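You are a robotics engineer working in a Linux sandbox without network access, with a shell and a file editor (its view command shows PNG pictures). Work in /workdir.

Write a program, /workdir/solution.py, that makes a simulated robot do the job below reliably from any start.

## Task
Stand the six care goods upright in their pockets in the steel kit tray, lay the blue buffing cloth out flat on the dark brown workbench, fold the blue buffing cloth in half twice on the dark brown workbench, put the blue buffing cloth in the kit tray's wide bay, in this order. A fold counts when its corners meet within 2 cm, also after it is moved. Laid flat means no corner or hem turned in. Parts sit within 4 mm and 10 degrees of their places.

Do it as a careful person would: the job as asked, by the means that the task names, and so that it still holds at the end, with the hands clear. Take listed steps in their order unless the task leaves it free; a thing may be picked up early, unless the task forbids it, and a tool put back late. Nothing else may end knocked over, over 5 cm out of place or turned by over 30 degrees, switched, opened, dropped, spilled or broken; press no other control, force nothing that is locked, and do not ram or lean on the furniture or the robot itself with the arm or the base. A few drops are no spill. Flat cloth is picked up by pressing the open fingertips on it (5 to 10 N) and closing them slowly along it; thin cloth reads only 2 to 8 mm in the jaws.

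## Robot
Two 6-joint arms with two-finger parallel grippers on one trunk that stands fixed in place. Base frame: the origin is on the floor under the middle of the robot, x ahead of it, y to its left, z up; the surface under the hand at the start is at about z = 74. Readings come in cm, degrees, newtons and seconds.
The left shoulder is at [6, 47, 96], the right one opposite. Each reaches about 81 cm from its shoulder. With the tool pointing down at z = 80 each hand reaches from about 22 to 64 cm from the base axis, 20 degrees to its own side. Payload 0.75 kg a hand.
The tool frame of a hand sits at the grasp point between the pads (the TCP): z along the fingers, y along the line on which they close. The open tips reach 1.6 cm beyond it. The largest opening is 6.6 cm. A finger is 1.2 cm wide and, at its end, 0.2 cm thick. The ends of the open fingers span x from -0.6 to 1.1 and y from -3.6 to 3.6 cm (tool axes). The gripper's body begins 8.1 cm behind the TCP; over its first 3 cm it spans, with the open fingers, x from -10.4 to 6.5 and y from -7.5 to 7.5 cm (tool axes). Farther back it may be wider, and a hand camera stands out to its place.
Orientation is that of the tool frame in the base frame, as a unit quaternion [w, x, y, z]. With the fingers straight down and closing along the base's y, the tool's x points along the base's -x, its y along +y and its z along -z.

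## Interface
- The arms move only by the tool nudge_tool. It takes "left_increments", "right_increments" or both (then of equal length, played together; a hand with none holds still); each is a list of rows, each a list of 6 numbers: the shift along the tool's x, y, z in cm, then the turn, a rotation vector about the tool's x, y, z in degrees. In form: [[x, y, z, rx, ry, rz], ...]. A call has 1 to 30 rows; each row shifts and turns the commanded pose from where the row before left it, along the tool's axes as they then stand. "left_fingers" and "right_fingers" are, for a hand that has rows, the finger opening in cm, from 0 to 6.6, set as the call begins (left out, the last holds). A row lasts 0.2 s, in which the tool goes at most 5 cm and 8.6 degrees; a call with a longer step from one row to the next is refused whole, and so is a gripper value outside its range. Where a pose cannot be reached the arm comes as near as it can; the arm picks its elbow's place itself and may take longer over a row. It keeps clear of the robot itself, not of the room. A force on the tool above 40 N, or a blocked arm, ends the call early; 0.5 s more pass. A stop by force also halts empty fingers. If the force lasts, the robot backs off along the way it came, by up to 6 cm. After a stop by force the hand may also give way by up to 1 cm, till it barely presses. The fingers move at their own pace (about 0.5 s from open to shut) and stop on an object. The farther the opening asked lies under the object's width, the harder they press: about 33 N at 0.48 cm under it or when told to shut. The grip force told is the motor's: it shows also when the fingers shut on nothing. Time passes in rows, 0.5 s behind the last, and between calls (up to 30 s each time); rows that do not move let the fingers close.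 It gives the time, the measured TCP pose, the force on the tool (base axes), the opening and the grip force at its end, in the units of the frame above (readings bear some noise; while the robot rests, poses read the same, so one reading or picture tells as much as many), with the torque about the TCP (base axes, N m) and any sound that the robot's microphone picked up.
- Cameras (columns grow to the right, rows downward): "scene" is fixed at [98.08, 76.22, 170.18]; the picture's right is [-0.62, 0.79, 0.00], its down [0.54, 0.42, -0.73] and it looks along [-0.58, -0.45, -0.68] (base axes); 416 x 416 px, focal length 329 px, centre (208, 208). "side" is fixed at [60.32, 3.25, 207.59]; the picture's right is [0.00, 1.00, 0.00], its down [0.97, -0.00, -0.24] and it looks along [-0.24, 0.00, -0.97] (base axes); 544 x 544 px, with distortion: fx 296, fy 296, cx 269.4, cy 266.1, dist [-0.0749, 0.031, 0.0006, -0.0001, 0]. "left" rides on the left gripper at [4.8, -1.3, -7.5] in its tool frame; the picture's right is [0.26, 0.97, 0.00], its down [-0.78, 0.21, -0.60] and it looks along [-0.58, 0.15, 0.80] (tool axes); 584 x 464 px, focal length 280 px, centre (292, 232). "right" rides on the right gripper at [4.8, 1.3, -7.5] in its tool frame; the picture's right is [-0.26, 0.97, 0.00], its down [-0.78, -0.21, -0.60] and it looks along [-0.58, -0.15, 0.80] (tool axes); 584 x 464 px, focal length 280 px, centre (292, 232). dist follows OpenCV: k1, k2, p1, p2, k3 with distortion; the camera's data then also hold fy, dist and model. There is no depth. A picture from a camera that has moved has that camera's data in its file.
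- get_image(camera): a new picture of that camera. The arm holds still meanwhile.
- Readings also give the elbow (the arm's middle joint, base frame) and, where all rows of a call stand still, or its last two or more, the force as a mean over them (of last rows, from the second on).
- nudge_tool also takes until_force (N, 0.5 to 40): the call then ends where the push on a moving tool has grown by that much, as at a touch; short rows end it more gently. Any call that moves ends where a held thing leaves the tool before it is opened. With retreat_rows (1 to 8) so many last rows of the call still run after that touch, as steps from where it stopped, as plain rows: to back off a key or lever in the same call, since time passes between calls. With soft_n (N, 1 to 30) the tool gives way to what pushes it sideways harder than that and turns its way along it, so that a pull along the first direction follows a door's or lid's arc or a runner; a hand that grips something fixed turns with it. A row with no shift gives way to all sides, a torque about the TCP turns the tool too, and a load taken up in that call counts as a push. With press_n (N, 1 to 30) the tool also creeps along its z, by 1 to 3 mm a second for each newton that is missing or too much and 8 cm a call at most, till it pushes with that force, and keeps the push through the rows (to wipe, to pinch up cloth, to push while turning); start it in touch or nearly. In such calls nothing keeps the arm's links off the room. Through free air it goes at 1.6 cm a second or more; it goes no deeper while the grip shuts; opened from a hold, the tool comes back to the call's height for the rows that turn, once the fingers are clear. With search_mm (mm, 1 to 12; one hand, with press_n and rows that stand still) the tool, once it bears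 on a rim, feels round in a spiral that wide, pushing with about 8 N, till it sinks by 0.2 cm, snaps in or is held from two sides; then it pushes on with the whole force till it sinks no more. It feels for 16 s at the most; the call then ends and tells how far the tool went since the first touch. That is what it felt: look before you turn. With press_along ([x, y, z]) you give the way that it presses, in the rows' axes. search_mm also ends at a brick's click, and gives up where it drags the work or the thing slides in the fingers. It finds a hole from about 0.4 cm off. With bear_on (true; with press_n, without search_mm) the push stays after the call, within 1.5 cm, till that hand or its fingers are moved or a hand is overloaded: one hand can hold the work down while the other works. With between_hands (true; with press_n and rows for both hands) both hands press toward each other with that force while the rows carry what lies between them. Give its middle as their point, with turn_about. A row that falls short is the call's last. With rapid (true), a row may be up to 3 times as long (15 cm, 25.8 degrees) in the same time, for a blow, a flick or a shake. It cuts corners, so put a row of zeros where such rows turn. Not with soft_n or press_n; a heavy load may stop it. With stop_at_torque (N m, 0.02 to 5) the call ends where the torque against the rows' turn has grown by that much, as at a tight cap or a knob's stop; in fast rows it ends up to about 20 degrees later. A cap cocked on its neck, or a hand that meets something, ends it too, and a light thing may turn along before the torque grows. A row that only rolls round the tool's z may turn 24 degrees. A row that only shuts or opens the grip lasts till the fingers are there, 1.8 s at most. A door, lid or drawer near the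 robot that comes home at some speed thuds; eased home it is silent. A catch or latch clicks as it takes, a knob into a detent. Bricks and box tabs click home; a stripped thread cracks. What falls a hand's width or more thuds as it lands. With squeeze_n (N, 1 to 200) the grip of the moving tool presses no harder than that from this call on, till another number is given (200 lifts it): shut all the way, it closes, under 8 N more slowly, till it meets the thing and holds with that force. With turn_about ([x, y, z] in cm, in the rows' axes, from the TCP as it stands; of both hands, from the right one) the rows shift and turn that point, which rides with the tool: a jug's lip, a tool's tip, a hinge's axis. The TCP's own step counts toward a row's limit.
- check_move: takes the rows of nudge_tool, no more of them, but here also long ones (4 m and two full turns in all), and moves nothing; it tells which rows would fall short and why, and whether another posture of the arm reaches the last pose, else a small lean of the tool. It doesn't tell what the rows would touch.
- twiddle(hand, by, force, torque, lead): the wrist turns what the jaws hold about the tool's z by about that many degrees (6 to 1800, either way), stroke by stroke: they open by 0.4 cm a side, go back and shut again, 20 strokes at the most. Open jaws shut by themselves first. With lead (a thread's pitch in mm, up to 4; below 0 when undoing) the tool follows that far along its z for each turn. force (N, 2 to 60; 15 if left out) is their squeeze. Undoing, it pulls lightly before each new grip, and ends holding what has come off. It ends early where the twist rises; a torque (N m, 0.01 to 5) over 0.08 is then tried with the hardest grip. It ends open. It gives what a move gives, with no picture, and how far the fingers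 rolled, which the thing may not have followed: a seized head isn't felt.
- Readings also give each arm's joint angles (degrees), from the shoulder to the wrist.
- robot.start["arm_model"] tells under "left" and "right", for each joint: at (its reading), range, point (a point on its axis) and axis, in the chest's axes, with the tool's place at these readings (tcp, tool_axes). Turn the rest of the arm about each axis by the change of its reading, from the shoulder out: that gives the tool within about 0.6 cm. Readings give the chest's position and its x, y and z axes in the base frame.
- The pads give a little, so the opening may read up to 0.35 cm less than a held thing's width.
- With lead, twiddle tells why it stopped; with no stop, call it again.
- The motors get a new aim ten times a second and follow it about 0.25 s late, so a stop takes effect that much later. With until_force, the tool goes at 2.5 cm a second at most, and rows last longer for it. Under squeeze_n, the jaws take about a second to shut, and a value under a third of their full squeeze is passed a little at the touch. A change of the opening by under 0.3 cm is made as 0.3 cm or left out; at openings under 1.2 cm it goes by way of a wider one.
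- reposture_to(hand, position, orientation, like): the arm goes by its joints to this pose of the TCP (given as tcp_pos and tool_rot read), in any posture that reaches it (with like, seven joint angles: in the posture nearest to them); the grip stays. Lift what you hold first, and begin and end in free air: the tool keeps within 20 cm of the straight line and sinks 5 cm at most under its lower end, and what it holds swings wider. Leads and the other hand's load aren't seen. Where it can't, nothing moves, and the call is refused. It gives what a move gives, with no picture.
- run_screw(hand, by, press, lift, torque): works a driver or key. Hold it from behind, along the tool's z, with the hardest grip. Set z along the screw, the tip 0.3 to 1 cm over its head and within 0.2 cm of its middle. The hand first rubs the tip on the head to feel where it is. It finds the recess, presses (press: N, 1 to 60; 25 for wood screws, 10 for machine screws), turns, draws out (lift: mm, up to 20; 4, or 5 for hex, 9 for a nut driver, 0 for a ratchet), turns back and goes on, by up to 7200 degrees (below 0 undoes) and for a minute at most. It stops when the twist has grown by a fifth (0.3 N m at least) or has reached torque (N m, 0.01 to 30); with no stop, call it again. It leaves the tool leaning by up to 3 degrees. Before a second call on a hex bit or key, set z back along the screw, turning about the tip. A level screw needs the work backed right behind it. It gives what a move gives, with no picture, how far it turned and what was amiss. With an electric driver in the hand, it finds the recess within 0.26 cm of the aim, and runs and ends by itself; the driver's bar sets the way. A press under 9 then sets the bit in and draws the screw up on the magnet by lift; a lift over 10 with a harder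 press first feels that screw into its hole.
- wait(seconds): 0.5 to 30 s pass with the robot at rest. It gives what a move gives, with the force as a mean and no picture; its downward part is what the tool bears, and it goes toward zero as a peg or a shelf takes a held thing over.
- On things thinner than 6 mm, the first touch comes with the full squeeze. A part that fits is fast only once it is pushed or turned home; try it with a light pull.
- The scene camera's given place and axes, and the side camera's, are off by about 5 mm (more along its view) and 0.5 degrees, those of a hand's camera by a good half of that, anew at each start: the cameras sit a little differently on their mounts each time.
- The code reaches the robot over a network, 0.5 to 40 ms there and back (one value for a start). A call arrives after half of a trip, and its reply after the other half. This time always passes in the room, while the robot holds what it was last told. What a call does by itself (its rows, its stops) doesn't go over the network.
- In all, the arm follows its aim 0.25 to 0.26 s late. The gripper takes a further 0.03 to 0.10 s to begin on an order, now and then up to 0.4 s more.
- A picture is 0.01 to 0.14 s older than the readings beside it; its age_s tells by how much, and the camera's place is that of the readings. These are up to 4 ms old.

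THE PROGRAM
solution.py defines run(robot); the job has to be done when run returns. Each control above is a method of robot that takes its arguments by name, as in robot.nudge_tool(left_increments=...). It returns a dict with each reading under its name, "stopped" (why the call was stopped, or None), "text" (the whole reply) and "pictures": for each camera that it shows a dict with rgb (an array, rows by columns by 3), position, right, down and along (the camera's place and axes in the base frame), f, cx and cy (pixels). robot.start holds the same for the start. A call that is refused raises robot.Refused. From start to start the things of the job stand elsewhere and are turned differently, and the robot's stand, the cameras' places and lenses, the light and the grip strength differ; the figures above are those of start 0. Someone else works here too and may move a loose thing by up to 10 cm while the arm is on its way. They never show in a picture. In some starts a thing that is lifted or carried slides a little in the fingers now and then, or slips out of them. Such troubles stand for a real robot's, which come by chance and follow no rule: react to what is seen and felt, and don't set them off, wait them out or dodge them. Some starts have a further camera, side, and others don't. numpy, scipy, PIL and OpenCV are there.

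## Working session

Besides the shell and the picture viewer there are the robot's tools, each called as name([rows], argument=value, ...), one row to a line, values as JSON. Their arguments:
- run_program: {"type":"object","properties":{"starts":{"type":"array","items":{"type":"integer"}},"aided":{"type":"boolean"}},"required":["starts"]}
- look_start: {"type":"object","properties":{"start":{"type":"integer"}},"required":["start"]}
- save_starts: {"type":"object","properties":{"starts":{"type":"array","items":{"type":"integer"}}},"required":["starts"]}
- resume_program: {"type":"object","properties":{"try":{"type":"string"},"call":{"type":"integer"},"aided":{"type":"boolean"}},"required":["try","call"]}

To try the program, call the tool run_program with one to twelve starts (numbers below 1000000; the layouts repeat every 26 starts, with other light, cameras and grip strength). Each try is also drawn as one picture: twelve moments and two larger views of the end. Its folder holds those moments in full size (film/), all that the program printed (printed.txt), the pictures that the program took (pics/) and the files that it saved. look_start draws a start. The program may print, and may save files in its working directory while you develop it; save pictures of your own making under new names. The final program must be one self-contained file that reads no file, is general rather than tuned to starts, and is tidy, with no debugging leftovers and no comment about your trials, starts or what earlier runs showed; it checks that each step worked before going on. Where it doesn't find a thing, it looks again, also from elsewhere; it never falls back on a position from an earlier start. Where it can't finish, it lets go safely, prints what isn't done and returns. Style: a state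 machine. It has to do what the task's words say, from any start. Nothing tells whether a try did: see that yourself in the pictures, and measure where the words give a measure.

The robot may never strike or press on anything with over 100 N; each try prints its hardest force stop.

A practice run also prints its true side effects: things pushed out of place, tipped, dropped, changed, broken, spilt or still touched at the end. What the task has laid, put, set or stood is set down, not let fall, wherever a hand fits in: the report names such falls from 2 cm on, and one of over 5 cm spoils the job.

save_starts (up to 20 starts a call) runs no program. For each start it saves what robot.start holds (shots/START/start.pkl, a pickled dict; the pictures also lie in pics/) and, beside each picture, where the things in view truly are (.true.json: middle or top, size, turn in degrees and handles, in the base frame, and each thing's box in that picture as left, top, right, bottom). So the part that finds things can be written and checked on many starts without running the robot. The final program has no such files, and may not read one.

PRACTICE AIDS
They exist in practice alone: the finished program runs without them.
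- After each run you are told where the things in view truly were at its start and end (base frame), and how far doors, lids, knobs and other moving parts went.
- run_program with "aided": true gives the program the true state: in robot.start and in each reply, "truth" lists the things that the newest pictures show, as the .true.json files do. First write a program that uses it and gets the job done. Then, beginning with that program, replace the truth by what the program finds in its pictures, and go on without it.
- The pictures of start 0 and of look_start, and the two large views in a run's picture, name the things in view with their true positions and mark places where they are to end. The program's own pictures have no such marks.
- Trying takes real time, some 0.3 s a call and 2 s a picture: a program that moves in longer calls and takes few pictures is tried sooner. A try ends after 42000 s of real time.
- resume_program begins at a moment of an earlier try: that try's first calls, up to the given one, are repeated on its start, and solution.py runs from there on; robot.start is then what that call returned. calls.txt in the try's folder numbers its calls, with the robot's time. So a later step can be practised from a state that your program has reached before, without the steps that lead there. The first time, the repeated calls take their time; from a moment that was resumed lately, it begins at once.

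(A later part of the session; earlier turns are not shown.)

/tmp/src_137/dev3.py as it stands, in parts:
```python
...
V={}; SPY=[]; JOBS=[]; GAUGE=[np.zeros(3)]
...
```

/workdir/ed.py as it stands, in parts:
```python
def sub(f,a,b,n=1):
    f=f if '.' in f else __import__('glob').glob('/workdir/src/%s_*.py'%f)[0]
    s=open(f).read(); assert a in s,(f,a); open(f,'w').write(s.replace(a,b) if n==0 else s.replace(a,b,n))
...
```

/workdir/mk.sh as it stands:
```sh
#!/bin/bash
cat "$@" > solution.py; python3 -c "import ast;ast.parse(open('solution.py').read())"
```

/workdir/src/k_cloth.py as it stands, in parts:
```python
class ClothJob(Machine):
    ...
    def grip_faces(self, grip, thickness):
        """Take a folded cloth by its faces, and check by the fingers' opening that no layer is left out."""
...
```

```bash
cd /workdir && cat src/k_cloth.py src/g_sheet.py
```

```text
class ClothJob(Machine):
    """Lays the cloth out flat, folds it twice and puts it in the tray's bay, looking at it after each step."""

    def __init__(self, job):
        super().__init__()
        self.job, self.body, self.world = job, job.body, job.world
        self.left, self.right = self.arms = job.body.arms
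        self.hands = Hands(job.body)
        self.lookouts, self.sheet, self.done, self.holds = [], None, [], []
        self.expected = CLOTH_POINTS[::8, ::8][self.world.to_cloth[::8, ::8] < 2]
        self.open_side = self.open_end = np.zeros(3)

    # looking

    def find_lookouts(self):
        """Joints at which either hand looks down on the bench from high above, each with the view that it would have."""
        self.body.set_fingers(self.arms, OPEN, squeeze_n=200)
        for arm in self.arms:
            blank = self.body.look(arm)
            for x, y, yaw, lean in itertools.product(range(26, 60, 8), range(-25, 66, 10), (0, -90), (0, 18)):
                q = arm.joints_for(Pose((x, y * arm.sign, 106), pointing_down(yaw * arm.sign, lean)), np.zeros(6))
                if q is not None:
                    view = copy.copy(blank)
                    view.pose = arm.camera_at(q)[0]
                    self.lookouts.append((arm, q, view))

    def survey(self, wanted):
        """Look from above until the wanted points and the cloth's whole outline are charted. Returns the views."""
        sheet, views = Sheet(self.world), []
        for _ in range(12):
            groups = [wanted] if sheet.outline is None else [wanted, sheet.outline[::8], sheet.unseen()[::4]]
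            points = np.vstack(groups)
            lacking = lambda shown: over(1, shown / 0.013)
            before = lacking(on_chart(sheet.sharpness, points))
            gains = [over(before, lacking(sharpness(view, points))).sum() * (1 - norm(arm.tool.p - view.pose.p) / 200)
                     for arm, _, view in self.lookouts]
            if max(gains) < (0.5 if len(sheet.unseen()) else 2 + 0.02 * len(wanted)):
                break
            arm, q, _ = self.lookouts[int(np.argmax(gains))]
            self.body.park(self.body.other(arm))
            self.body.rise(arm)
            self.body.travel(arm, q, fingers=OPEN)
            views.append(self.body.look(arm))
            sheet.add(views[-1])
        self.sheet = sheet
        return views

    def chart_bench(self):
        """Find the cloth, and where the bench has room for it."""
        if not self.lookouts:
            self.find_lookouts()
        self.job.locate_tray()
        wanted = box_points(np.arange(20, 74, 2.5), np.arange(-58, max(self.world.tray.p[1], 20) + 15 * self.attempts["search"], 2.5), (BENCH,))
        views = self.survey(wanted)
        if self.sheet.outline is None:
            if not self.attempt("search", 3):
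                return None
            return self.chart_bench
        self.world.chart_rim(views)
        self.world.chart_room(views, self.sheet.mask > 0)
        return self.decide

    def inspect(self):
        self.survey(self.expected)
        return self.chart_bench if self.sheet.outline is None else self.decide

    def lies_as(self, size, off, dent):
        """Whether the cloth fills a rectangle of about that size."""
        strays = self.sheet.strays(size)
        P('  shape', self.sheet.rectangle()[1], np.round(strays, 2))
        return strays[0] < off and strays[1] < dent

    def decide(self):
        """Go on from the last step whose result the bench shows."""
        self.expected = CLOTH_POINTS[::8, ::8][self.sheet.depth[::8, ::8] > -1]
        CLOTH('decide')
        SHOW(self)
        if self.lies_as(vec(WIDTH, LENGTH), 1.25, 1.2):
            self.done = ["flat"]
            return self.fold_once
        if self.done[-1:] == ["first fold"] and self.lies_as(vec(WIDTH / 2, LENGTH), 1.5, 1.5):
            return self.fold_again
        if self.done[-1:] == ["second fold"] and self.lies_as(vec(WIDTH / 2, LENGTH / 2), 1.8, 2.0):
            return self.stow
        folded_twice, self.done = len(self.done) > 2, []
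        return self.pull if folded_twice else self.spread

    def expect(self, lay, depth, length):
        self.expected = lay.frame.apply(box_points(*[np.arange(-size / 2, size / 2, 2.0) for size in (depth, length)], (0,)))

    def make_room(self, state):
        """The hands cannot go on where the cloth lies: begin again with `state`, and shun that place."""
        P('TROUBLE cramped', self.sheet.rectangle()[0].p)
        self.world.cramped.append(self.sheet.rectangle()[0].p)
        self.done = []
        return state

    # laying it flat

    def take(self, carry, marks, radius, on_line=False):
        """Pinch the cloth with each hand in turn, after a close look at it round a mark. Returns the carry as it is held."""
        pinches = {}
        order = sorted(zip(carry.pinches, marks), key=lambda pair: norm(pair[0].arm.tool.p - pair[0].point))
        self.body.park(self.body.other(order[0][0].arm))
        for pinch, mark in order:
            shift = self.hands.sight(self.sheet, pinch, mark, radius, on_line)
            pinches[pinch.arm] = self.hands.pinch(pinch.shifted(shift), (carry.middle if carry.behind is None else carry.behind) - pinch.point)
        return Carry([pinches[arm] for arm in carry.arms], carry.behind)

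    def spread(self):
        """Take the cloth by a long hem if one shows, else by its far ends; stretch it and lay it down trailing."""
        if not self.attempt("spread", 24):
            return None
        world, sheet, hands = self.world, self.sheet, self.hands
        hems = long_hems(sheet) if sheet.area > 0.36 * LENGTH * WIDTH else []
        P('SPREAD area %.0f' % sheet.area, [(round(d, 1), a[:2].round(), b[:2].round()) for d, a, b in hems[:3]])
        misled = self.holds[-1:] == ["hem"] and sheet.area < 0.75 * LENGTH * WIDTH
        hems = [entry for entry in hems[:3] if entry[0] < (3 if misled else 5)]
        heaped = self.holds[-1:] != ["corner"] and sheet.area < 0.3 * LENGTH * WIDTH
        if not hems and (misled or heaped or self.holds[-2:] == ["ends", "ends"]):
            return self.pull
        self.open_side = np.zeros(3)
        plan = next(filter(None, (plan_spreading(world, self.arms, sheet, ends, True) for _, *ends in hems)), None)
        hold = "hem" if plan else "ends"
        if hems and plan is None:
            self.make_room(None)
        plan = plan or plan_spreading(world, self.arms, sheet, far_ends(sheet), False)
        if plan is None:
            return self.make_room(self.pull)
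        P(' plan', plan.ends[0][:2], plan.ends[1][:2], [(p.point[:2], round(p.yaw), p.lean) for p in plan.carry.pinches], 'lay', plan.lay.frame.p[:2], round(heading(plan.lay.frame.R[:, 0])), plan.lay.way, 'hang', plan.lay.hang, 'cost %.1f' % plan.lay.cost)
        carry = self.take(plan.carry, plan.ends, 6.0)
        self.expect(plan.lay, plan.lay.hang + 2, plan.most + 3)
        hands.carry(carry, plan.lay.lifting(carry, plan.least))
        span = hands.stretch(carry, 1.2 if plan.most - plan.least < 10 else 2.2, plan.most)
        hands.carry(carry, [carry.station + vec(0, 0, 0, 0, span - carry.station[4])])
        self.body.wait(1.0)
        self.holds.append(hold)
        hands.carry(carry, plan.lay.lowering(carry, span)[:-1], 2.0)
        hands.iron(plan.lay.ironing(carry, span))
        hands.let_go(carry, 4.5)
        return self.inspect

    def pull(self):
        """Take the cloth by a corner and draw it out long on the open bench."""
        if not self.attempt("pull", 10):
            return None
        sheet, hands = self.sheet, self.hands
        middle = sheet.outline.mean(0)
        places = sorted(sheet.true_corners(), key=lambda place: (middle - place) @ (self.open_side + self.open_end))
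        self.open_side = self.open_end = np.zeros(3)
        plan = plan_pulling(self.world, self.arms, sheet, places + far_ends(sheet) + [middle])
        if plan is None:
            raise Trouble("neither hand reaches the cloth")
        P('PULL', plan.ends, plan.carry.arms[0].side, plan.lay.frame.p[:2], round(heading(plan.lay.frame.R[:, 0])), plan.lay.way, 'spin %.0f cost %.1f' % (plan.lay.station(plan.carry, 0, 0, 0)[3], plan.lay.cost))
        carry = self.take(plan.carry, plan.ends, 6.0)
        self.expect(plan.lay, 48, 24)
        hands.carry(carry, high_lifting(carry, plan.lay))
        self.holds.append("corner")
        hands.carry(carry, plan.lay.lowering(carry, 0)[:-1], 2.0)
        hands.iron(plan.lay.ironing(carry, 0))
        hands.let_go(carry, 4.5)
        return self.inspect

    # folding it and putting it away

    def fold_once(self):
        """Lift the cloth by the middles of its short hems, so that its halves hang together, and lay it down as a strip."""
        if not self.attempt("first fold", 8):
            return None
        plan = plan_first_fold(self.world, self.arms, self.sheet)
        if plan is None:
            return self.make_room(self.spread)
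        middles, carry, lay = plan
        P('FOLD1', [(p.point[:2], round(p.yaw), p.lean) for p in carry.pinches], 'lay', lay.frame.p[:2], round(heading(lay.frame.R[:, 0])), lay.way, 'cost %.1f' % lay.cost)
        carry = self.take(carry, middles, 17.0, True)
        span = carry.station[4]
        self.expect(lay, WIDTH / 2 + 3, LENGTH + 3)
        self.hands.carry(carry, lay.lifting(carry, span))
        self.body.wait(1.0)
        self.hands.carry(carry, lay.lowering(carry, span), 2.0)
        self.hands.let_go(carry, 3.0)
        self.done.append("first fold")
        self.open_side = -lay.way * lay.frame.R[:, 0]
        return self.inspect

    def grip_faces(self, grip, thickness):
        """Take a folded cloth by its faces, and check by the fingers' opening that no layer is left out."""
        grip = self.hands.take_by_faces(self.sheet, grip)
        if not self.hands.holding(grip.arm, thickness):
            self.body.follow({grip.arm: grip.arm.line([grip.sliding_in()[-1]], 1.0, 3)}, grip.GAPE, free=False)
            self.body.move(grip.arm, [grip.lower_tip(-2.2, 1.2), grip.lying_over()[0]], 1.0, free=False)
            raise Trouble("the fingers do not hold all the layers")
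        return grip

    def fold_again(self):
        """Take the strip's right end by its faces and turn it over onto the left end."""
        if not self.attempt("second fold", 12):
            return None
        body, sheet, arm = self.body, self.sheet, self.right
        frame = sheet.rectangle()[0]
        far = np.sign(frame.R[:, 0] @ self.open_side)
        side, corners = far * frame.R[:, 0], [sheet.corner(far, left)[0] for left in (-1, 1)]
        grip = plan_second_fold(self.world, arm, corners, side)
        if grip is None:
            return self.make_room(self.spread)
        P('FOLD2', corners[0][:2], corners[1][:2], grip.facing, grip.askew, grip.stroke.lean)
        corners[1] = corners[1] + self.hands.glance(sheet, arm, corners[1])
        grip = self.grip_faces(grip, 0.195)
        poses = folding_over(grip, corners[1])
        body.move(arm, poses, 2.0, free=False)
        body.follow({arm: arm.line([poses[-1].shifted(0.5 * UP)], 1.0, 2)}, 2.0, free=False)
        self.hands.taken_at.clear()
        body.move(arm, leaving(grip, poses[-1], grip.inward), 1.5, free=False)
        CLOTH('free', grip)
        self.done.append("second fold")
        self.open_end = grip.inward
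        self.expected = self.expected[(self.expected - frame.p) @ grip.inward > -2]
        return self.inspect

    def stow(self):
        """Take the folded cloth by its faces near its open corner and lay it in the bay."""
        if not self.attempt("stow", 10):
            return None
        body, sheet, world, arm = self.body, self.sheet, self.world, self.left
        self.job.locate_tray()
        frame, size = sheet.rectangle()
        far, left = np.sign(frame.R[:, 0] @ self.open_side), np.sign(frame.R[:, 1] @ self.open_end)
        plan = plan_stowing_cloth(world, self.arms, sheet.corner(far, left)[0], -left * frame.R[:, 1], far * frame.R[:, 0], size, V.get("inset", 3.0))
        if plan is None:
            return self.make_room(self.pull)
        P('STOW', plan[0].corner[:2], plan[0].facing, plan[0].askew, plan[0].stroke.arm.side, plan[0].stroke.lean, 'way', plan[1:], size)
        FaceGrip.ON, FaceGrip.LIFT, FaceGrip.DEPTH = V.get("on", 0.3), V.get("lift", 1.2), V.get("depth", 2.7)
        grip = self.grip_faces(plan[0], 0.335)
        carrying, laying, withdrawing = stowing(world, grip, size, *plan[1:])
        body.move(arm, carrying, 2.5, free=False)
        body.wait(1.0)
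        CLOTH('hang')
        body.move(arm, laying, 2.0, free=False)
        CLOTH('down')
        body.follow({arm: arm.line([laying[-1].shifted(0.3 * UP)], 1.0, 2)}, 1.5, free=False)
        self.hands.taken_at.clear()
        body.move(arm, withdrawing, 1.5, free=False)
        self.done.append("bay")
        return self.check_bay

    def check_bay(self):
        self.job.locate_tray()
        CLOTH('FINAL')
        EXTRA(self, self.world.tray.apply((BAY, 0, FLOOR)))
        return None

    def recover(self, state, trouble):
        P('TROUBLE', state.__name__, trouble)
        return self.back_off if self.attempt("trouble", 20) else None

    def back_off(self):
        self.hands.put_back()
        return self.inspect


def run(robot):
    job = Job(robot)
    job.run(job.wake)
    cloth = ClothJob(job)
    cloth.run(cloth.chart_bench)
    job.finish()


# ---------------------------------------------------------------- seeing the cloth

LENGTH, WIDTH = 38.8, 29.3
CLOTH_POINTS = BENCH_CHART.points(BENCH + 0.2)


def over(values, limit):
    return np.maximum(values - limit, 0)


def angle_between(a, b):
    return np.degrees(np.arccos(np.clip(a @ b, -1, 1)))


def flat(point):
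    return vec(point[0], point[1], 0.0)


def on_bench(point):
    return vec(point[0], point[1], BENCH)


def disk(radius):
    size = 2 * int(round(radius / BENCH_CHART.cell)) + 1
    return cv2.getStructuringElement(cv2.MORPH_ELLIPSE, (size, size))


def sharpness(view, points, steepest=0.68):
    """How well a view shows points on the bench: 0 where it does not, or only at a slant."""
    distance = np.linalg.norm(points - view.pose.p, axis=-1)
    steep = (view.pose.p[2] - points[..., 2]) / distance
    return np.where(view.shows(view.project(points)) & (steep > steepest), steep ** 3 / distance, 0)


def cloth_chart(view):
    """How much each cell of the bench's chart looks like the cloth, blue or white amid blue, in a view."""
    tint = view.tint - view.bench_tint.astype(np.float32)
    blueness = tint[..., 1] - tint[..., 0]
    blue_or_white = np.clip(np.minimum((blueness + 0.3 * tint[..., 2] - 0.42) / 0.3, (blueness - 0.12) / 0.1) + 0.5, 0, 1)
    pixels = view.project(CLOTH_POINTS)
    blue = cv2.morphologyEx((sample(view.likeness("blue"), pixels) > 0.5).astype(np.uint8), cv2.MORPH_OPEN, disk(0.2))
    return sample(blue_or_white, pixels) * cv2.dilate(blue, disk(1.4))


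def weave_chart(view):
    """For each cell, a complex number whose angle is four times the heading of the cloth's white lines there."""
    blueness = cv2.GaussianBlur(sample(view.tint[..., 1] - view.tint[..., 0], view.project(CLOTH_POINTS)), (0, 0), 1.2)
    slope = np.gradient(blueness, axis=1) + 1j * np.gradient(blueness, axis=0)
    return ndimage.uniform_filter(slope ** 4 / (np.abs(slope) ** 2 + 1e-9), 7)


def white_line(view, point, along):
    """The shift from a point to the white line that runs by it in the given direction; none if no line shows."""
    across, steps = np.cross(UP, along), np.arange(-2.3, 2.31, 0.1)
    points = point + 0.2 * UP + steps[:, None, None] * across + np.arange(-1, 2.5, 0.2)[:, None] * along
    redness = np.median(sample(view.tint[..., 0] - view.tint[..., 1], view.project(points)), axis=1)
    peak = over(redness - np.median(redness), 0.5 * (redness.max() - np.median(redness))) * (np.abs(steps - steps[redness.argmax()]) < 0.7)
    P('  line %.2f at %.2f' % (redness.max() - np.median(redness), peak @ steps / (peak.sum() + 1e-9)))
    return across * (peak @ steps / peak.sum() if peak.max() > 0.08 else 0.0)


Tip = collections.namedtuple("Tip", "place legs flaw")


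class Sheet:
    """The cloth as views of the bench show it, each place taken from the view that shows it best."""

    def __init__(self, world):
        self.bench = world.surface()
        self.likeness, self.sharpness = np.zeros((2, *BENCH_CHART.shape), np.float32)
        self.mask, self.weave = np.zeros(BENCH_CHART.shape, np.uint8), np.zeros(BENCH_CHART.shape, complex)
        self.area, self.outline, self.depth = 0.0, None, None

    def add(self, view):
        likeness, shown = cloth_chart(view), sharpness(view, CLOTH_POINTS)
        better = shown > self.sharpness
        self.likeness[better], self.sharpness[better] = likeness[better], shown[better]
        self.weave[better] = weave_chart(view)[better]
        mask = cv2.morphologyEx((cv2.GaussianBlur(self.likeness, (0, 0), 0.7) > 0.5).astype(np.uint8), cv2.MORPH_OPEN, disk(0.4))
        pieces, count = ndimage.label(mask)
        sizes = ndimage.sum(self.bench, pieces, range(1, count + 1)) * BENCH_CHART.cell ** 2
        if count and sizes.max() > 8:
            self.mask = ndimage.binary_fill_holes(pieces == 1 + sizes.argmax()).astype(np.uint8)
            contour = cv2.findContours(self.mask, cv2.RETR_EXTERNAL, cv2.CHAIN_APPROX_NONE)[0][0][:, 0]
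            self.outline = np.column_stack([BENCH_CHART.places(contour), np.full(len(contour), BENCH)])
            self.area = self.mask.sum() * BENCH_CHART.cell ** 2
            self.depth = distance_chart(self.mask == 0) - distance_chart(self.mask == 1)

    def unseen(self):
        """Points to which the cloth may go on beyond what the views show."""
        return CLOTH_POINTS[(cv2.dilate(self.mask, disk(1.0)) > 0) & (self.sharpness == 0)]

    def rectangle(self):
        """The least rectangle round the cloth: a frame with y along its long side, toward the left, and its size."""
        (x, y), size, angle = cv2.minAreaRect(self.outline[:, :2].astype(np.float32))
        return Pose(vec(x, y, BENCH), about_z(wrap(angle + 90 * (size[0] > size[1]), 180))), np.sort(size)

    def corner(self, far, left):
        """Where the cloth's edges meet at a corner of its rectangle, given by signs, and how far it stays from there."""
        frame, size = self.rectangle()
        points = frame.local(self.outline)[:, :2] * (far, left)
        gaps = np.linalg.norm(points - size / 2, axis=1)
        corner = np.percentile(points[gaps < gaps.min() + 4.5], 85, axis=0)
        return frame.apply(np.append(corner * (far, left), 0)), np.linalg.norm(points - corner, axis=1).min()

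    def strays(self, size):
        """How far at the most the outline strays from a rectangle of that size: by its corners' places, and by cuts and dents."""
        signs = np.array([(1, 1), (1, -1), (-1, -1), (-1, 1)])
        corners, cuts = zip(*[self.corner(*sign) for sign in signs])
        seen, ideal = (points @ (1, 1j) for points in (np.array(corners)[:, :2], signs * (size + 0.6) / 2))
        fitted = seen.mean() + ideal * np.exp(1j * np.angle(np.vdot(ideal, seen - seen.mean())))
        dents = -on_chart(self.depth, np.linspace(corners, np.roll(corners, 1, axis=0), 60))
        return np.abs(seen - fitted).max(), max(*cuts, dents.max())

    def tips(self):
        """The outline's convex corners, each with the directions of its two legs and how unlike a true corner it is."""
        ring = np.vstack([self.outline, self.outline[:1]])
        run = np.append(0, np.cumsum(np.linalg.norm(np.diff(ring, axis=0), axis=1)))
        steps = np.arange(0, run[-1], 0.2)
        at = lambda shift: np.column_stack([np.interp(steps + shift, run, ring[:, i], period=run[-1]) for i in range(3)])
        bulge = on_chart(self.depth, (at(-2.5) + at(2.5)) / 2) > 0
        bulge = bulge * np.linalg.norm((at(-2.5) + at(2.5)) / 2 - at(0), axis=1)
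        found = np.flatnonzero((bulge == ndimage.maximum_filter1d(bulge, 21, mode="wrap")) & (bulge > 0.6))
        legs = [[unit(at(5 * side)[i] - at(side)[i]) for side in (-1, 1)] for i in found]
        return [Tip(at(0)[i], pair, min(abs(angle_between(*pair) - 90) / 30, 1) + min(over(1.35, bulge[i]) / 0.5, 1))
                for i, pair in zip(found, legs)]

    def alignment(self, start, end, parts=4):
        """How well the white lines on the cloth's side of a line follow it, from -1 to 1: they do along a hem that lies on top."""
        inward = unit(np.cross(end - start, UP))
        inward *= np.sign(inward @ (self.outline.mean(0) - start))
        points = np.linspace(start, end, 160)[:, None] + np.arange(0, 6, 0.25)[:, None] * inward
        weave = (on_chart(self.weave, points) * (on_chart(self.depth, points) > 1.2)).reshape(parts, -1)
        return np.mean((weave.sum(1) * np.exp(-4j * np.radians(heading(end - start)))).real / (np.abs(weave).sum(1) + 1e-3))

    def true_corners(self):
        """The places of the outline's tips, those first that are square and lie along the white lines."""
        doubt = lambda tip: tip.flaw - sum(self.alignment(tip.place, tip.place + 9 * leg, 1) for leg in tip.legs)
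        return [tip.place for tip in sorted(self.tips(), key=doubt)]

    def offset(self, view, point, radius):
        """How far from where it was charted a closer view shows the cloth round a point, or None if it differs."""
        likeness, shown = cloth_chart(view), sharpness(view, CLOTH_POINTS, 0.4)
        column, row = np.round(BENCH_CHART.cells(point)).astype(int)
        half, reach = int(radius / BENCH_CHART.cell), 20
        around = lambda chart, size: cv2.getRectSubPix(np.float32(chart), (2 * size + 1,) * 2, (float(column), float(row)))
        weight = around(shown > 0, half) * disk(half * BENCH_CHART.cell)
        misfit = cv2.matchTemplate(around(self.likeness, half + reach), around(likeness, half), cv2.TM_SQDIFF, mask=weight)
        shifts = np.stack(np.meshgrid(*[np.arange(-reach, reach + 1)] * 2), -1) * BENCH_CHART.cell
        misfit = misfit * BENCH_CHART.cell ** 2 + 0.3 * np.linalg.norm(shifts, axis=2)
        share = np.exp((misfit.min() - misfit) / 0.3)
        shift = (shifts * share[..., None]).sum((0, 1)) / share.sum()
        cloth = (around(likeness, half) * weight).sum() * BENCH_CHART.cell ** 2
        P('  offset', -shift, 'misfit %.1f cloth %.0f' % (misfit.min(), cloth))
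        return flat(-shift) if misfit.min() < 2 + radius and norm(shift) < 3.6 and cloth > 6 else None
```

```bash
cd /workdir && cat src/dev3.py; cat exp/q2.py; cat o.sh; cat ed.py; cat sc.py
```

```text
import pickle, time
LOG=[]; OUT=open('out.txt','w'); T0=time.time(); WHY=collections.Counter()
np.set_printoptions(linewidth=200,suppress=True,precision=2,legacy='1.25')
class Spy:
    def __init__(s,r): s.r=r; s.start=r.start; s.Refused=r.Refused; s.clock=r.start.get('clock',0); s.truth=r.start.get('truth'); s.n=0; s.last=r.start; s.aided='truth' in r.start; SPY.append(s)
    def __getattr__(s,name):
        def call(**k):
            try: r=getattr(s.r,name)(**k)
            except s.Refused as e: P('REFUSED',name,str(e)[:200]); s.n+=1; raise
            s.n+=1; s.clock=r.get('clock',s.clock); s.truth=r.get('truth',s.truth); s.aided|='truth' in r
            if 'clock' in r: s.last=r
            extra={k:v for k,v in r.items() if k not in ('text','pictures','truth','stopped','clock','chest position','chest axes') and not k.startswith(('left_','right_')) and 'joints allow' not in k and 'stops so far' not in k}
            if extra and name!='get_image': P('EXTRA',name,str(extra)[:400])
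            if r.get('stopped'): P('STOPPED',name,r['stopped'])
            return r
        return call
V={}; SPY=[]; JOBS=[]; GAUGE=[np.zeros(3)]
def P(*a): print('[%d %.0fs]'%(SPY[0].n,SPY[0].clock),*a,file=OUT,flush=True)
def true(name): return [t for t in (SPY[0].truth or []) if name in t['name']]
def CLOTH(tag,grip=None):
    if not SPY[0].aided: return
    cams=JOBS[0].body.fixed_cameras
    if grip is not None: JOBS[0].body.look(grip.arm); LOG[-1]['tag']=tag; cams=[None]+cams
    if tag=='decide': cams=[None]+cams
    TRUTH.clear()
    for cam in cams:
        if cam: SPY[0].get_image(camera=cam)
        if true('blue'): break
    else: return P('TRUE',tag,'not seen')
    t=true('blue')[0]; tr=true('steel kit tray')
    if tr: GAUGE[0]=flat(JOBS[0].world.tray.p-tr[0]['centre'])
    c=np.array(t['own_corners'])+GAUGE[0]; d=np.sort(spatial.distance.pdist(c)); h=np.sort(spatial.distance.pdist(c[:,:2]))
    TRUTH[:]=[d,t]
    if tag in('down','FINAL','hang'):
        l=JOBS[0].world.tray.local(c); P('TRUE',tag,'x',(l[:,0]-BAY).round(1),'y',l[:,1].round(1),'z',(c[:,2]-FLOOR).round(1),'top',t['top_z'],'max %.1f'%d[-1])
    elif grip is None: P('TRUE',tag,'open',t['lies_open'],'top',t['top_z'],(c-BENCH*UP).round(1).tolist(),'gaps',d.round(1),'level %.1f'%h[-1])
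    else: P('TRUE',tag,'in',((c-grip.hem)@grip.inward).round(1),'side',((c-grip.hem)@grip.side).round(1),'z',(c[:,2]-BENCH).round(1),'top',t['top_z'],'max %.1f'%d[-1])
VIEWS=[]; TRUTH=[]; OPT=eval('dict(%s)'%open('/workdir/opts.txt').read())
def EXTRA(job,point):
    a=job.left; qs=list(itertools.islice(a.viewpoints(point,(26,30,34),87),30))
    for q in qs[::max(len(qs)//3,1)][:3]: job.body.travel(a,q,fingers=OPEN); job.body.look(a); LOG[-1]['tag']='bay'
_decide=ClothJob.decide
def decide(s):
    r=_decide(s); P('VERDICT',r.__name__)
    if TRUTH and OPT.get('gate'):
        d,t=TRUTH
        if r.__name__=='fold_again' and d[1]>2.3: P('GATE strip'); s.done=[]; r=s.spread
        if r.__name__=='stow' and d[-1]>2.6: P('GATE quarter'); s.done=[]; r=s.pull
    return None if OPT.get('once') and r.__name__ in('spread','pull') and s.attempts['first fold'] else r
ClothJob.decide=decide
_add=Sheet.add
def add(s,v):
    if not s.sharpness.any(): VIEWS.clear()
    VIEWS.append(v); _add(s,v)
Sheet.add=add
def SHOW(job):
    sheet=job.sheet; im=np.zeros(BENCH_CHART.shape+(3,),np.uint8); best=np.zeros(BENCH_CHART.shape)
    for v in VIEWS:
        s=sharpness(v,CLOTH_POINTS); b=s>best; im[b]=sample(v.rgb,v.project(CLOTH_POINTS))[b]; best[b]=s[b]
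    im=(255*(im/255.)**0.7).astype(np.uint8)
    for t in sheet.tips(): cv2.circle(im,tuple(np.round(BENCH_CHART.cells(t.place)).astype(int).tolist()),4,(255,0,0),1)
    im=cv2.getRectSubPix(im,(260,300),tuple(map(float,BENCH_CHART.cells(sheet.outline.mean(0))))).transpose(1,0,2)[::-1,::-1]
    cv2.imwrite('sheet_%04d.jpg'%SPY[0].n,np.ascontiguousarray(im[:,:,::-1])); P('  views',len(VIEWS))
_look=Body.look
def look(self,arm):
    v=_look(self,arm); v.n=SPY[0].n
    LOG.append(dict(n=SPY[0].n,side=arm.side,q=arm.q.copy(),pose=(v.pose.p,v.pose.R),mount=(arm.mount.p,arm.mount.R),opening=arm.opening,truth=SPY[0].truth,errors=arm.errors.copy(),tint=v.bench_tint))
    return v
Body.look=look
def dump(**k): pickle.dump(dict(log=LOG,start={a:b for a,b in SPY[0].start.items() if a!='pictures'},**k),open('log.pkl','wb'))
def bare_view(v):
    for k in ('smooth','shade','tint','tint_bounds','rgb'): v.__dict__.pop(k,None)
    v.likenesses={}; return v
class Saver(pickle.Pickler):
    def persistent_id(s,o):
        if isinstance(o,type) and globals().get(o.__name__) is o and o.__module__==Pose.__module__: return ('cls',o.__name__)
        if isinstance(o,Spy): return ('robot',)
        if isinstance(o,Kind): return ('kind',o.name)
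        if isinstance(o,np.ndarray) and o.shape[:2]==(464,584) and o.dtype==np.float32: return ('none',)
class Loader(pickle.Unpickler):
    def persistent_load(s,p): return None if p[0]=='none' else globals()[p[1]] if p[0]=='cls' else SPY[0] if p[0]=='robot' else KINDS[p[1]]
def mark(r): return [r['clock']]+list(r['left_tcp_pos'])+list(r['right_tcp_pos'])
def keep(job,state):
    import gzip
    with gzip.open('ck_%d.pkz'%SPY[0].n,'wb',1) as f:
        pickle.dump(dict(n=SPY[0].n,mark=mark(SPY[0].last),state=state),f); Saver(f).dump(job)
    P('KEPT',state)
def opener(f):
    import gzip
    return gzip.open(f,'rb') if f.endswith('z') else open(f,'rb')
def revive():
    import glob
    m=np.array(mark(SPY[0].start)); best=[]
    for f in glob.glob('/workdir/runs/*/ck_*.pk?'):
        h=pickle.load(opener(f)); d=np.abs(np.array(h['mark'])-m); best.append((d[0]*0.05+d[1:].sum(),f))
    d,f=min(best,key=lambda b:(round(b[0],2),[-ord(c) for c in b[1]]))
    with opener(f) as fh: h=pickle.load(fh); job=Loader(fh).load()
    (job.world.__dict__).setdefault('cramped',[]); job.__dict__.setdefault('holds',[]); SPY[0].n=h['n']; P('REVIVED',f,'%.2f'%d,h['state']); job.body.note(SPY[0].start)
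    if d>1.0:
        for arm in job.body.arms: job.body.synchronise(arm)
    return job,h['state']
KEEP={'chart_bench','fold_once','fold_again','stow','spread'}
def drive(job,state):
    while state:
        if state.__name__ in KEEP: keep(job,state.__name__)
        if state.__name__ in('spread','pull') and time.time()-T0>OPT.get('real',1e9): return P('TIME')
        if state.__name__=='choose' and not OPT.get('goods',1): return
        if state.__name__ in OPT.get('stop',()): return
        WHY.clear(); t=time.time()
        try: state=state()
        except Trouble as trouble: state=job.recover(state,trouble)
        if WHY: P('  why',dict(WHY))
Machine.run=drive
def variant():
    L=open('/workdir/variants.txt').read().strip().split('\n'); open('/workdir/variants.txt','w').write('\n'.join(L[1:]+L[:1])); P('VARIANT',L[0]); return eval('dict(%s)'%L[0])
def main(robot):
    if robot.start['clock']<1:
        job=Job(robot); JOBS.append(job); job.run(job.wake); state='finish'
    else:
        job,state=revive(); JOBS.append(job); V.update(variant())
        for k in V:
            if k.isupper(): setattr(FaceGrip,k,V[k])
    if isinstance(job,Job):
        job=ClothJob(job); state='chart_bench'
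    job.run(getattr(job,state)); job.job.finish(); P('END',job.done,dict(job.attempts))
def run(robot):
    robot=Spy(robot)
    try: main(robot)
    except Exception:
        import traceback; P(traceback.format_exc()); print('EXC')
    P('real',time.time()-T0)
    dump()
def swivel(self):
    body,sheet,world,hands=self.body,self.sheet,self.world,self.hands
    frame,size=sheet.rectangle(); arm=self.right; body.park(self.left); CLOTH('decide')
    spin=V.get('spin',180.0); shift=vec(*V.get('shift',(2,0)),0); best=None
    for yaw in heading(frame.R[:,1])+np.array([0,180,90,-90,45,-45,135,-135]):
        ps=[Pinch(world,arm,frame.p+s*shift,yaw+s*spin,20.0) for s in np.linspace(0,1,28)]
        if all(p.joints is not None for p in ps) and np.abs(np.diff([p.joints for p in ps],axis=0)).max()<20: best=ps; break
    P('SWIVEL',yaw,ps[0].joints,ps[-1].joints)
    body.travel(arm,arm.joints_for(ps[0].tool.shifted(7*UP),ps[0].joints),79,OPEN)
    F=V.get('F',4.0); hands.press(ps[0],OPEN,F)
    for part in np.array_split(np.arange(1,28),3):
        body.follow({arm:[ps[i].pressing(F) for i in part]},free=False); P('  F',arm.force,arm.tool.apply(FINGERTIP))
    body.move(arm,[ps[-1].tool.shifted(2*UP),ps[-1].tool.shifted(8*UP)],1.5,free=False)
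    self.open_side,self.open_end=about_z(spin)@self.open_side,about_z(spin)@self.open_end
    self.expected=frame.p+shift+box_points(np.arange(-12,12,2.),np.arange(-14,14,2.),(0,))
    self.survey(self.expected); CLOTH('decide'); SHOW(self); P('  shape',self.sheet.rectangle())
    return None if V.get('only') else self.fold_once

def spine_lay(world,grip,size,way,roll):
    along=way*world.tray.R[:,1]; spin=wrap(heading(along)-heading(grip.inward))
    rear=world.tray.apply((BAY,0,FLOOR))+11.9*along; L=size[1]-V.get('short',1.8); end=V.get('end',20.6)
    at=lambda s,h,r:grip.pose(rear-s*along+h*UP,r,spin)
    high=grip.hem+28*UP; r0=V.get('r0',30)
    path=V.get('path',((-5,0.3),(0,-1.5),(5,-4.5),(10,-7.3),(14,-10),(17.5,-13.5)))
    first=rear-path[0][0]*along
    carrying=[grip.pose(grip.hem+6*UP+3*grip.way,r0+10),grip.pose(grip.hem+14*UP+6*grip.way,r0),grip.pose(high+8*grip.way,r0)]
    carrying+=[grip.pose(high+8*grip.way+f*flat(first-high-8*grip.way),r0,f*spin) for f in np.linspace(0,1,7)[1:]]
    laying=[at(s,L+h,r0) for s,h in path]+[at(end-0.6,2.8,roll),at(end,1.4,roll)]
    tip=rear-end*along
    return carrying,laying,[at(end+1.2,3.6,roll),at(end+1.8,6,roll*0.7),at(end+1.8,12,roll*0.3)]

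def spine_stow(self):
    body,sheet,world,hands,arm=self.body,self.sheet,self.world,self.hands,self.left
    self.job.locate_tray()
    frame,size=sheet.rectangle(); left=-np.sign(frame.R[:,1]@self.open_end); far=-np.sign(frame.R[:,0]@self.open_side)
    a,b=sheet.corner(far,left)[0],sheet.corner(-far,left)[0]; inward=-left*frame.R[:,1]; side=far*frame.R[:,0]
    mid=(a+b)/2+V.get('off',0)*side; pts=sheet.outline[np.abs((sheet.outline-mid)@side)<1.5]; mid=mid+inward*((pts-mid)@inward).min()
    FaceGrip.DEPTH,FaceGrip.ON,FaceGrip.LIFT=V.get('depth',2.6),V.get('on',0.2),V.get('lift',1.2); plan=None
    for facing,way,roll in itertools.product((90,-90),V.get('ways',(-1,1)),(V.get('roll',35),25,18)):
        grip=FaceGrip(world,arm,arm,mid,inward,side,0.0,facing,0); grip.stroke=Pinch(world,self.right,mid+5*inward,0); j=grip.joints_when_shut()
        if j is not None and passage(world,j,[[p] for part in spine_lay(world,grip,size,way,roll) for p in part],0.1,1.4): plan=grip,way,roll; break
    P('SPINE',mid,size,plan and (facing,way,roll),dict(WHY))
    if not plan: return None
    mode=V.get('mode','arch'); grip=FaceGrip(world,arm,arm,mid,inward,side,0.0,facing,0)
    shift=hands.sight(sheet,grip.stroke,mid,11.0); grip=grip.shifted(shift)
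    if mode=='arch':
        grip.stroke=grip.stroke.shifted(V.get('deep',0.3)*grip.way); hands.arch(grip)
        body.move(arm,grip.lying_over(),2.5,grip.GAPE); hands.slide_under(grip); CLOTH('in',grip); hands.shut_on(grip)
    else:
        d,t=V.get('d',3.5),V.get('t',0.55)
        def astride(w,force=None,up=0):
            phi=min(np.degrees(np.arcsin(min(t/max(w,0.1),1)))+V.get('more',1.5),V.get('most',20)); R=turn(phi*grip.axis)@grip.level
            tip=grip.hem+d*grip.way+(max(w,0.8)*np.sin(np.radians(phi))+0.1+up)*UP
            p=Pinch(world,arm,tip,0); p.lean=0; p.tool=Pose(tip-R@(FINGERTIP+vec(0,np.sign(R[2,1])*max(w,0.8)/2,0)),R); p.joints=arm.joints_for(p.tool,arm.goal); return p
        w0=d+1.3; body.move(arm,[astride(w0,up=5).tool],2.5,w0); hands.press(astride(w0),w0,V.get('F',7)); CLOTH('in press',grip)
        for w in list(np.arange(w0-1.0,1.2,-1.0))+[0.0]:
            with contextlib.suppress(Slip): body.follow({arm:np.linspace(arm.goal,astride(w).pressing(V.get('F',7)),3)[1:]},w,free=False,squeeze_n=200)
            P('  w',w,arm.opening,arm.force)
            if 1.2<w<2.3: CLOTH('in half',grip)
        CLOTH('shut %.2f'%arm.opening,grip)
        with contextlib.suppress(Slip): body.move(arm,[astride(0,up=2).tool],1.0,free=False)
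    carrying,laying,withdrawing=spine_lay(world,grip,size,way,roll)
    body.move(arm,carrying[:3],2.5,free=False); body.picture('scene'); CLOTH('hang')
    body.move(arm,carrying[3:],2.5,free=False); body.wait(1.0); body.picture('scene'); P('  opening',arm.opening)
    body.move(arm,laying[:3],2.0,free=False); body.picture('scene'); CLOTH('down')
    body.move(arm,laying[3:],2.0,free=False); body.picture('scene'); CLOTH('down')
    body.follow({arm:arm.line([laying[-1].shifted(0.4*UP)],1.0,2)},2.4,free=False); hands.taken_at.clear()
    body.move(arm,withdrawing,1.5,free=False)
    return self.check_bay
swivel.__name__='stow'; ClothJob.stow=swivel
spine_stow.__name__='fold_once'; ClothJob.fold_once=spine_stow
#!/bin/bash
for r in "$@"; do for d in runs/${r}_start*; do echo "== $d"; cut -c1-${W:-190} $d/out.txt | grep -av "tray share\|KEPT\|DONE\|END\|REVIVED\|offset\|views"; done; done
def sub(f,a,b,n=1):
    f=f if '.' in f else __import__('glob').glob('/workdir/src/%s_*.py'%f)[0]
    s=open(f).read(); assert a in s,(f,a); open(f,'w').write(s.replace(a,b) if n==0 else s.replace(a,b,n))
def between(f,a,b,new):
    f=f if '.' in f else __import__('glob').glob('/workdir/src/%s_*.py'%f)[0]
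    s=open(f).read(); i=s.index(a); j=s.index(b,i) if b else len(s); open(f,'w').write(s[:i]+new+s[j:])
exec(open('an.py').read())
# hand views with tags + scene crops of the last run
r=sys.argv[1]; d=os.path.basename(glob.glob('runs/%s_start*'%r)[0]); L,vs=hand_views(d,lambda e:'tag' in e); ims=[]
for v in vs[-6:]:
    im=(255*(v.rgb/255.)**0.7).astype(np.uint8); im=im[0:330,130:470] if v.e['tag']!='bay' else im[0:388,92:492]; im=cv2.resize(im,(320,310),interpolation=cv2.INTER_AREA); cv2.putText(im,r+' '+v.e['tag'],(3,14),0,0.5,(255,255,0),1); ims.append(im)
fs=sorted(glob.glob('runs/%s/pics/*_scene.png'%d),key=lambda f:int(os.path.basename(f).split('_')[0]))[-int(sys.argv[2]) if len(sys.argv)>2 else -6:]
for f in fs:
    j=json.load(open(f[:-4]+'.json')); j['rgb']=cv2.imread(f)[:,:,::-1]; v=View(j); c=v.project(vec(38,20,85)).astype(int)
    ims.append(cv2.resize((255*(v.rgb/255.)**0.7).astype(np.uint8)[max(c[1]-65,0):c[1]+65,max(c[0]-67,0):c[0]+67],(320,310),interpolation=cv2.INTER_CUBIC))
save('a.jpg',grid(ims,4))
```

```bash
cd /workdir && python3 - <<'E'
from ed import *
sub('k','self.grip_faces(grip, 0.195)','self.grip_faces(grip, V.get("thick", 0.205))')
E
echo "goods=0,gate=0,once=1,real=900,stop=('stow',)" > opts.txt
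cat > variants.txt <<'E'
ROLL=60.,GAPE=6.0,DEPTH=2.6,ON=0.0,LIFT=1.1,across=0.6,over=0.4
ROLL=60.,GAPE=6.0,DEPTH=2.6,ON=0.3,LIFT=1.6,across=0.6,over=0.4
E
./mk.sh src/[a-k]_*.py src/dev3.py
```

```text
(no output)
```

resume_program(try="125_start9", call=290, aided=true)

```text
start 9: the program ran to its end; ended at 632 s after 54 calls; force stops 0; side effects: none; picture: runs/153_start9/film.png
truly, at the start (base frame, cm): steel kit tray middle [37.7, 30.6, 75.4], turned -90.0 degrees; polish bottle middle [58.1, 51.8, 78.4], turned -51.0 degrees; wax jar middle [66.2, 19.2, 76.0], turned 170.0 degrees; buffing bar middle [59.6, 37.8, 77.1], turned -96.0 degrees; buffing bar middle [75.8, 47.4, 77.1], turned 123.0 degrees; scouring block middle [58.9, 43.6, 76.3], turned 135.0 degrees; hand brush middle [54.4, 17.9, 76.5], turned -58.0 degrees; blue buffing cloth middle [44.3, -0.5, 76.3], its own corners [[46.8, -5.8, 74.1], [55.5, -4.8, 74.1], [48.4, -5.9, 78.7], [31.8, 4.2, 74.1]], 21% lying open; dark brown workbench top [60.0, -20.5, 74.0], turned -90.0 degrees; kit tray's wide bay top [37.7, 27.1, 74.4], turned -90.0 degrees; sleeve nut middle [88.9, 34.0, 93.5], turned -90.0 degrees; washer middle [89.9, 34.0, 93.0], turned -90.0 degrees
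truly, at the end (base frame, cm): steel kit tray middle [37.7, 30.6, 75.4], turned -90.0 degrees; polish bottle middle [58.1, 51.8, 78.4], turned -51.0 degrees; wax jar middle [66.2, 19.2, 76.0], turned 170.0 degrees; buffing bar middle [59.6, 37.8, 77.1], turned -96.0 degrees; buffing bar middle [75.8, 47.4, 77.1], turned 123.0 degrees; scouring block middle [58.9, 43.6, 76.3], turned 135.0 degrees; hand brush middle [54.4, 17.9, 76.5], turned -58.0 degrees; blue buffing cloth middle [35.5, -14.5, 74.6], its own corners [[40.8, -4.3, 74.1], [41.1, -4.8, 74.1], [42.1, -3.6, 74.3], [42.4, -6.9, 74.3]], 27% lying open; dark brown workbench top [60.0, -20.5, 74.0], turned -90.0 degrees; kit tray's wide bay top [37.7, 27.1, 74.4], turned -90.0 degrees
```

```bash
cd /workdir && ./o.sh 153 && python3 sc.py 153 2
```

```text
== runs/153_start9
[290 546s] VARIANT ROLL=60.,GAPE=6.0,DEPTH=2.6,ON=0.0,LIFT=1.1,across=0.6,over=0.4
[290 546s] FOLD2 [ 45.07 -44.38] [41.08 -4.44] -90 0.0 0.0
[296 555s]   pressed right lean 0.0 [-0.1  0.1  0.2] F 10.7
[302 564s] TRUE arch in [39.3 38.5 -0.9 -0.1] side [7.1 7.1 6.2 5.5] z [0.1 0.3 0.4 0.4] top 76.0 max 40.2
[303 566s]   touch [-1.57  0.26] [-8.3 -5.2 20.8]
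[304 568s]   slid [1.33 0.38] [ 0.6 -2.5 -1.2]
[305 569s]   in [2.77 1.06]
[307 570s] TRUE shut 0.18 in [39.3 38.5 -0.8  0.4] side [7.1 7.1 6.8 5.3] z [0.1 0.3 0.8 0.8] top 76.9 max 40.1
[309 575s] TROUBLE fold_again the fingers do not hold all the layers
[317 587s] TRUE decide open 0.5 top 75.9 [[40.9, -4.9, 0.1], [41.0, -5.7, 0.3], [44.3, -44.8, 0.2], [43.1, -44.1, 0.6]] gaps [ 0.8  1.4 38.5 39.2 39.3 40. ] level 40.0
[317 587s]   shape [15.23 40.69] [8.02 0.74]
[317 587s]   shape [15.23 40.69] [0.8  0.74]
[317 587s] VERDICT fold_again
[317 587s] FOLD2 [ 44.68 -44.77] [41.17 -4.66] -90 0.0 0.0
[323 596s]   pressed right lean 0.0 [-0.1  0.   0.2] F 8.3
[329 604s] TRUE arch in [39.4 38.6 -0.9 -0.1] side [7.3 7.3 6.4 5.6] z [0.1 0.3 0.4 0.4] top 76.5 max 40.3
[330 606s]   touch [-1.54  0.29] [-8.4 -5.3 21.6]
[331 608s]   slid [1.54 0.36] [ 1.8 -0.8 -1. ]
[332 609s]   in [2.68 1.22]
[334 610s] TRUE shut 0.22 in [39.4 38.6 -0.8  0.2] side [7.3 7.3 6.7 4.6] z [0.1 0.3 0.3 0.1] top 77.0 max 40.2
[338 620s] TRUE free in [39.7 39.1 40.3 36.9] side [7.4 7.7 8.8 8.8] z [0.1 0.1 0.3 0.3] top 77.8 max 3.3
[343 626s] TRUE decide open 0.27 top 77.8 [[41.0, -4.6, 0.1], [41.3, -5.1, 0.1], [42.3, -3.9, 0.3], [42.6, -7.2, 0.3]] gaps [0.6 1.5 1.6 2.5 3.1 3.3] level 3.3
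[343 626s]   shape [15.83 21.43] [12.16  1.39]
[343 626s]   shape [15.83 21.43] [0.7  1.39]
[343 626s] VERDICT stow
[344 632s] real 151.52803754806519
```

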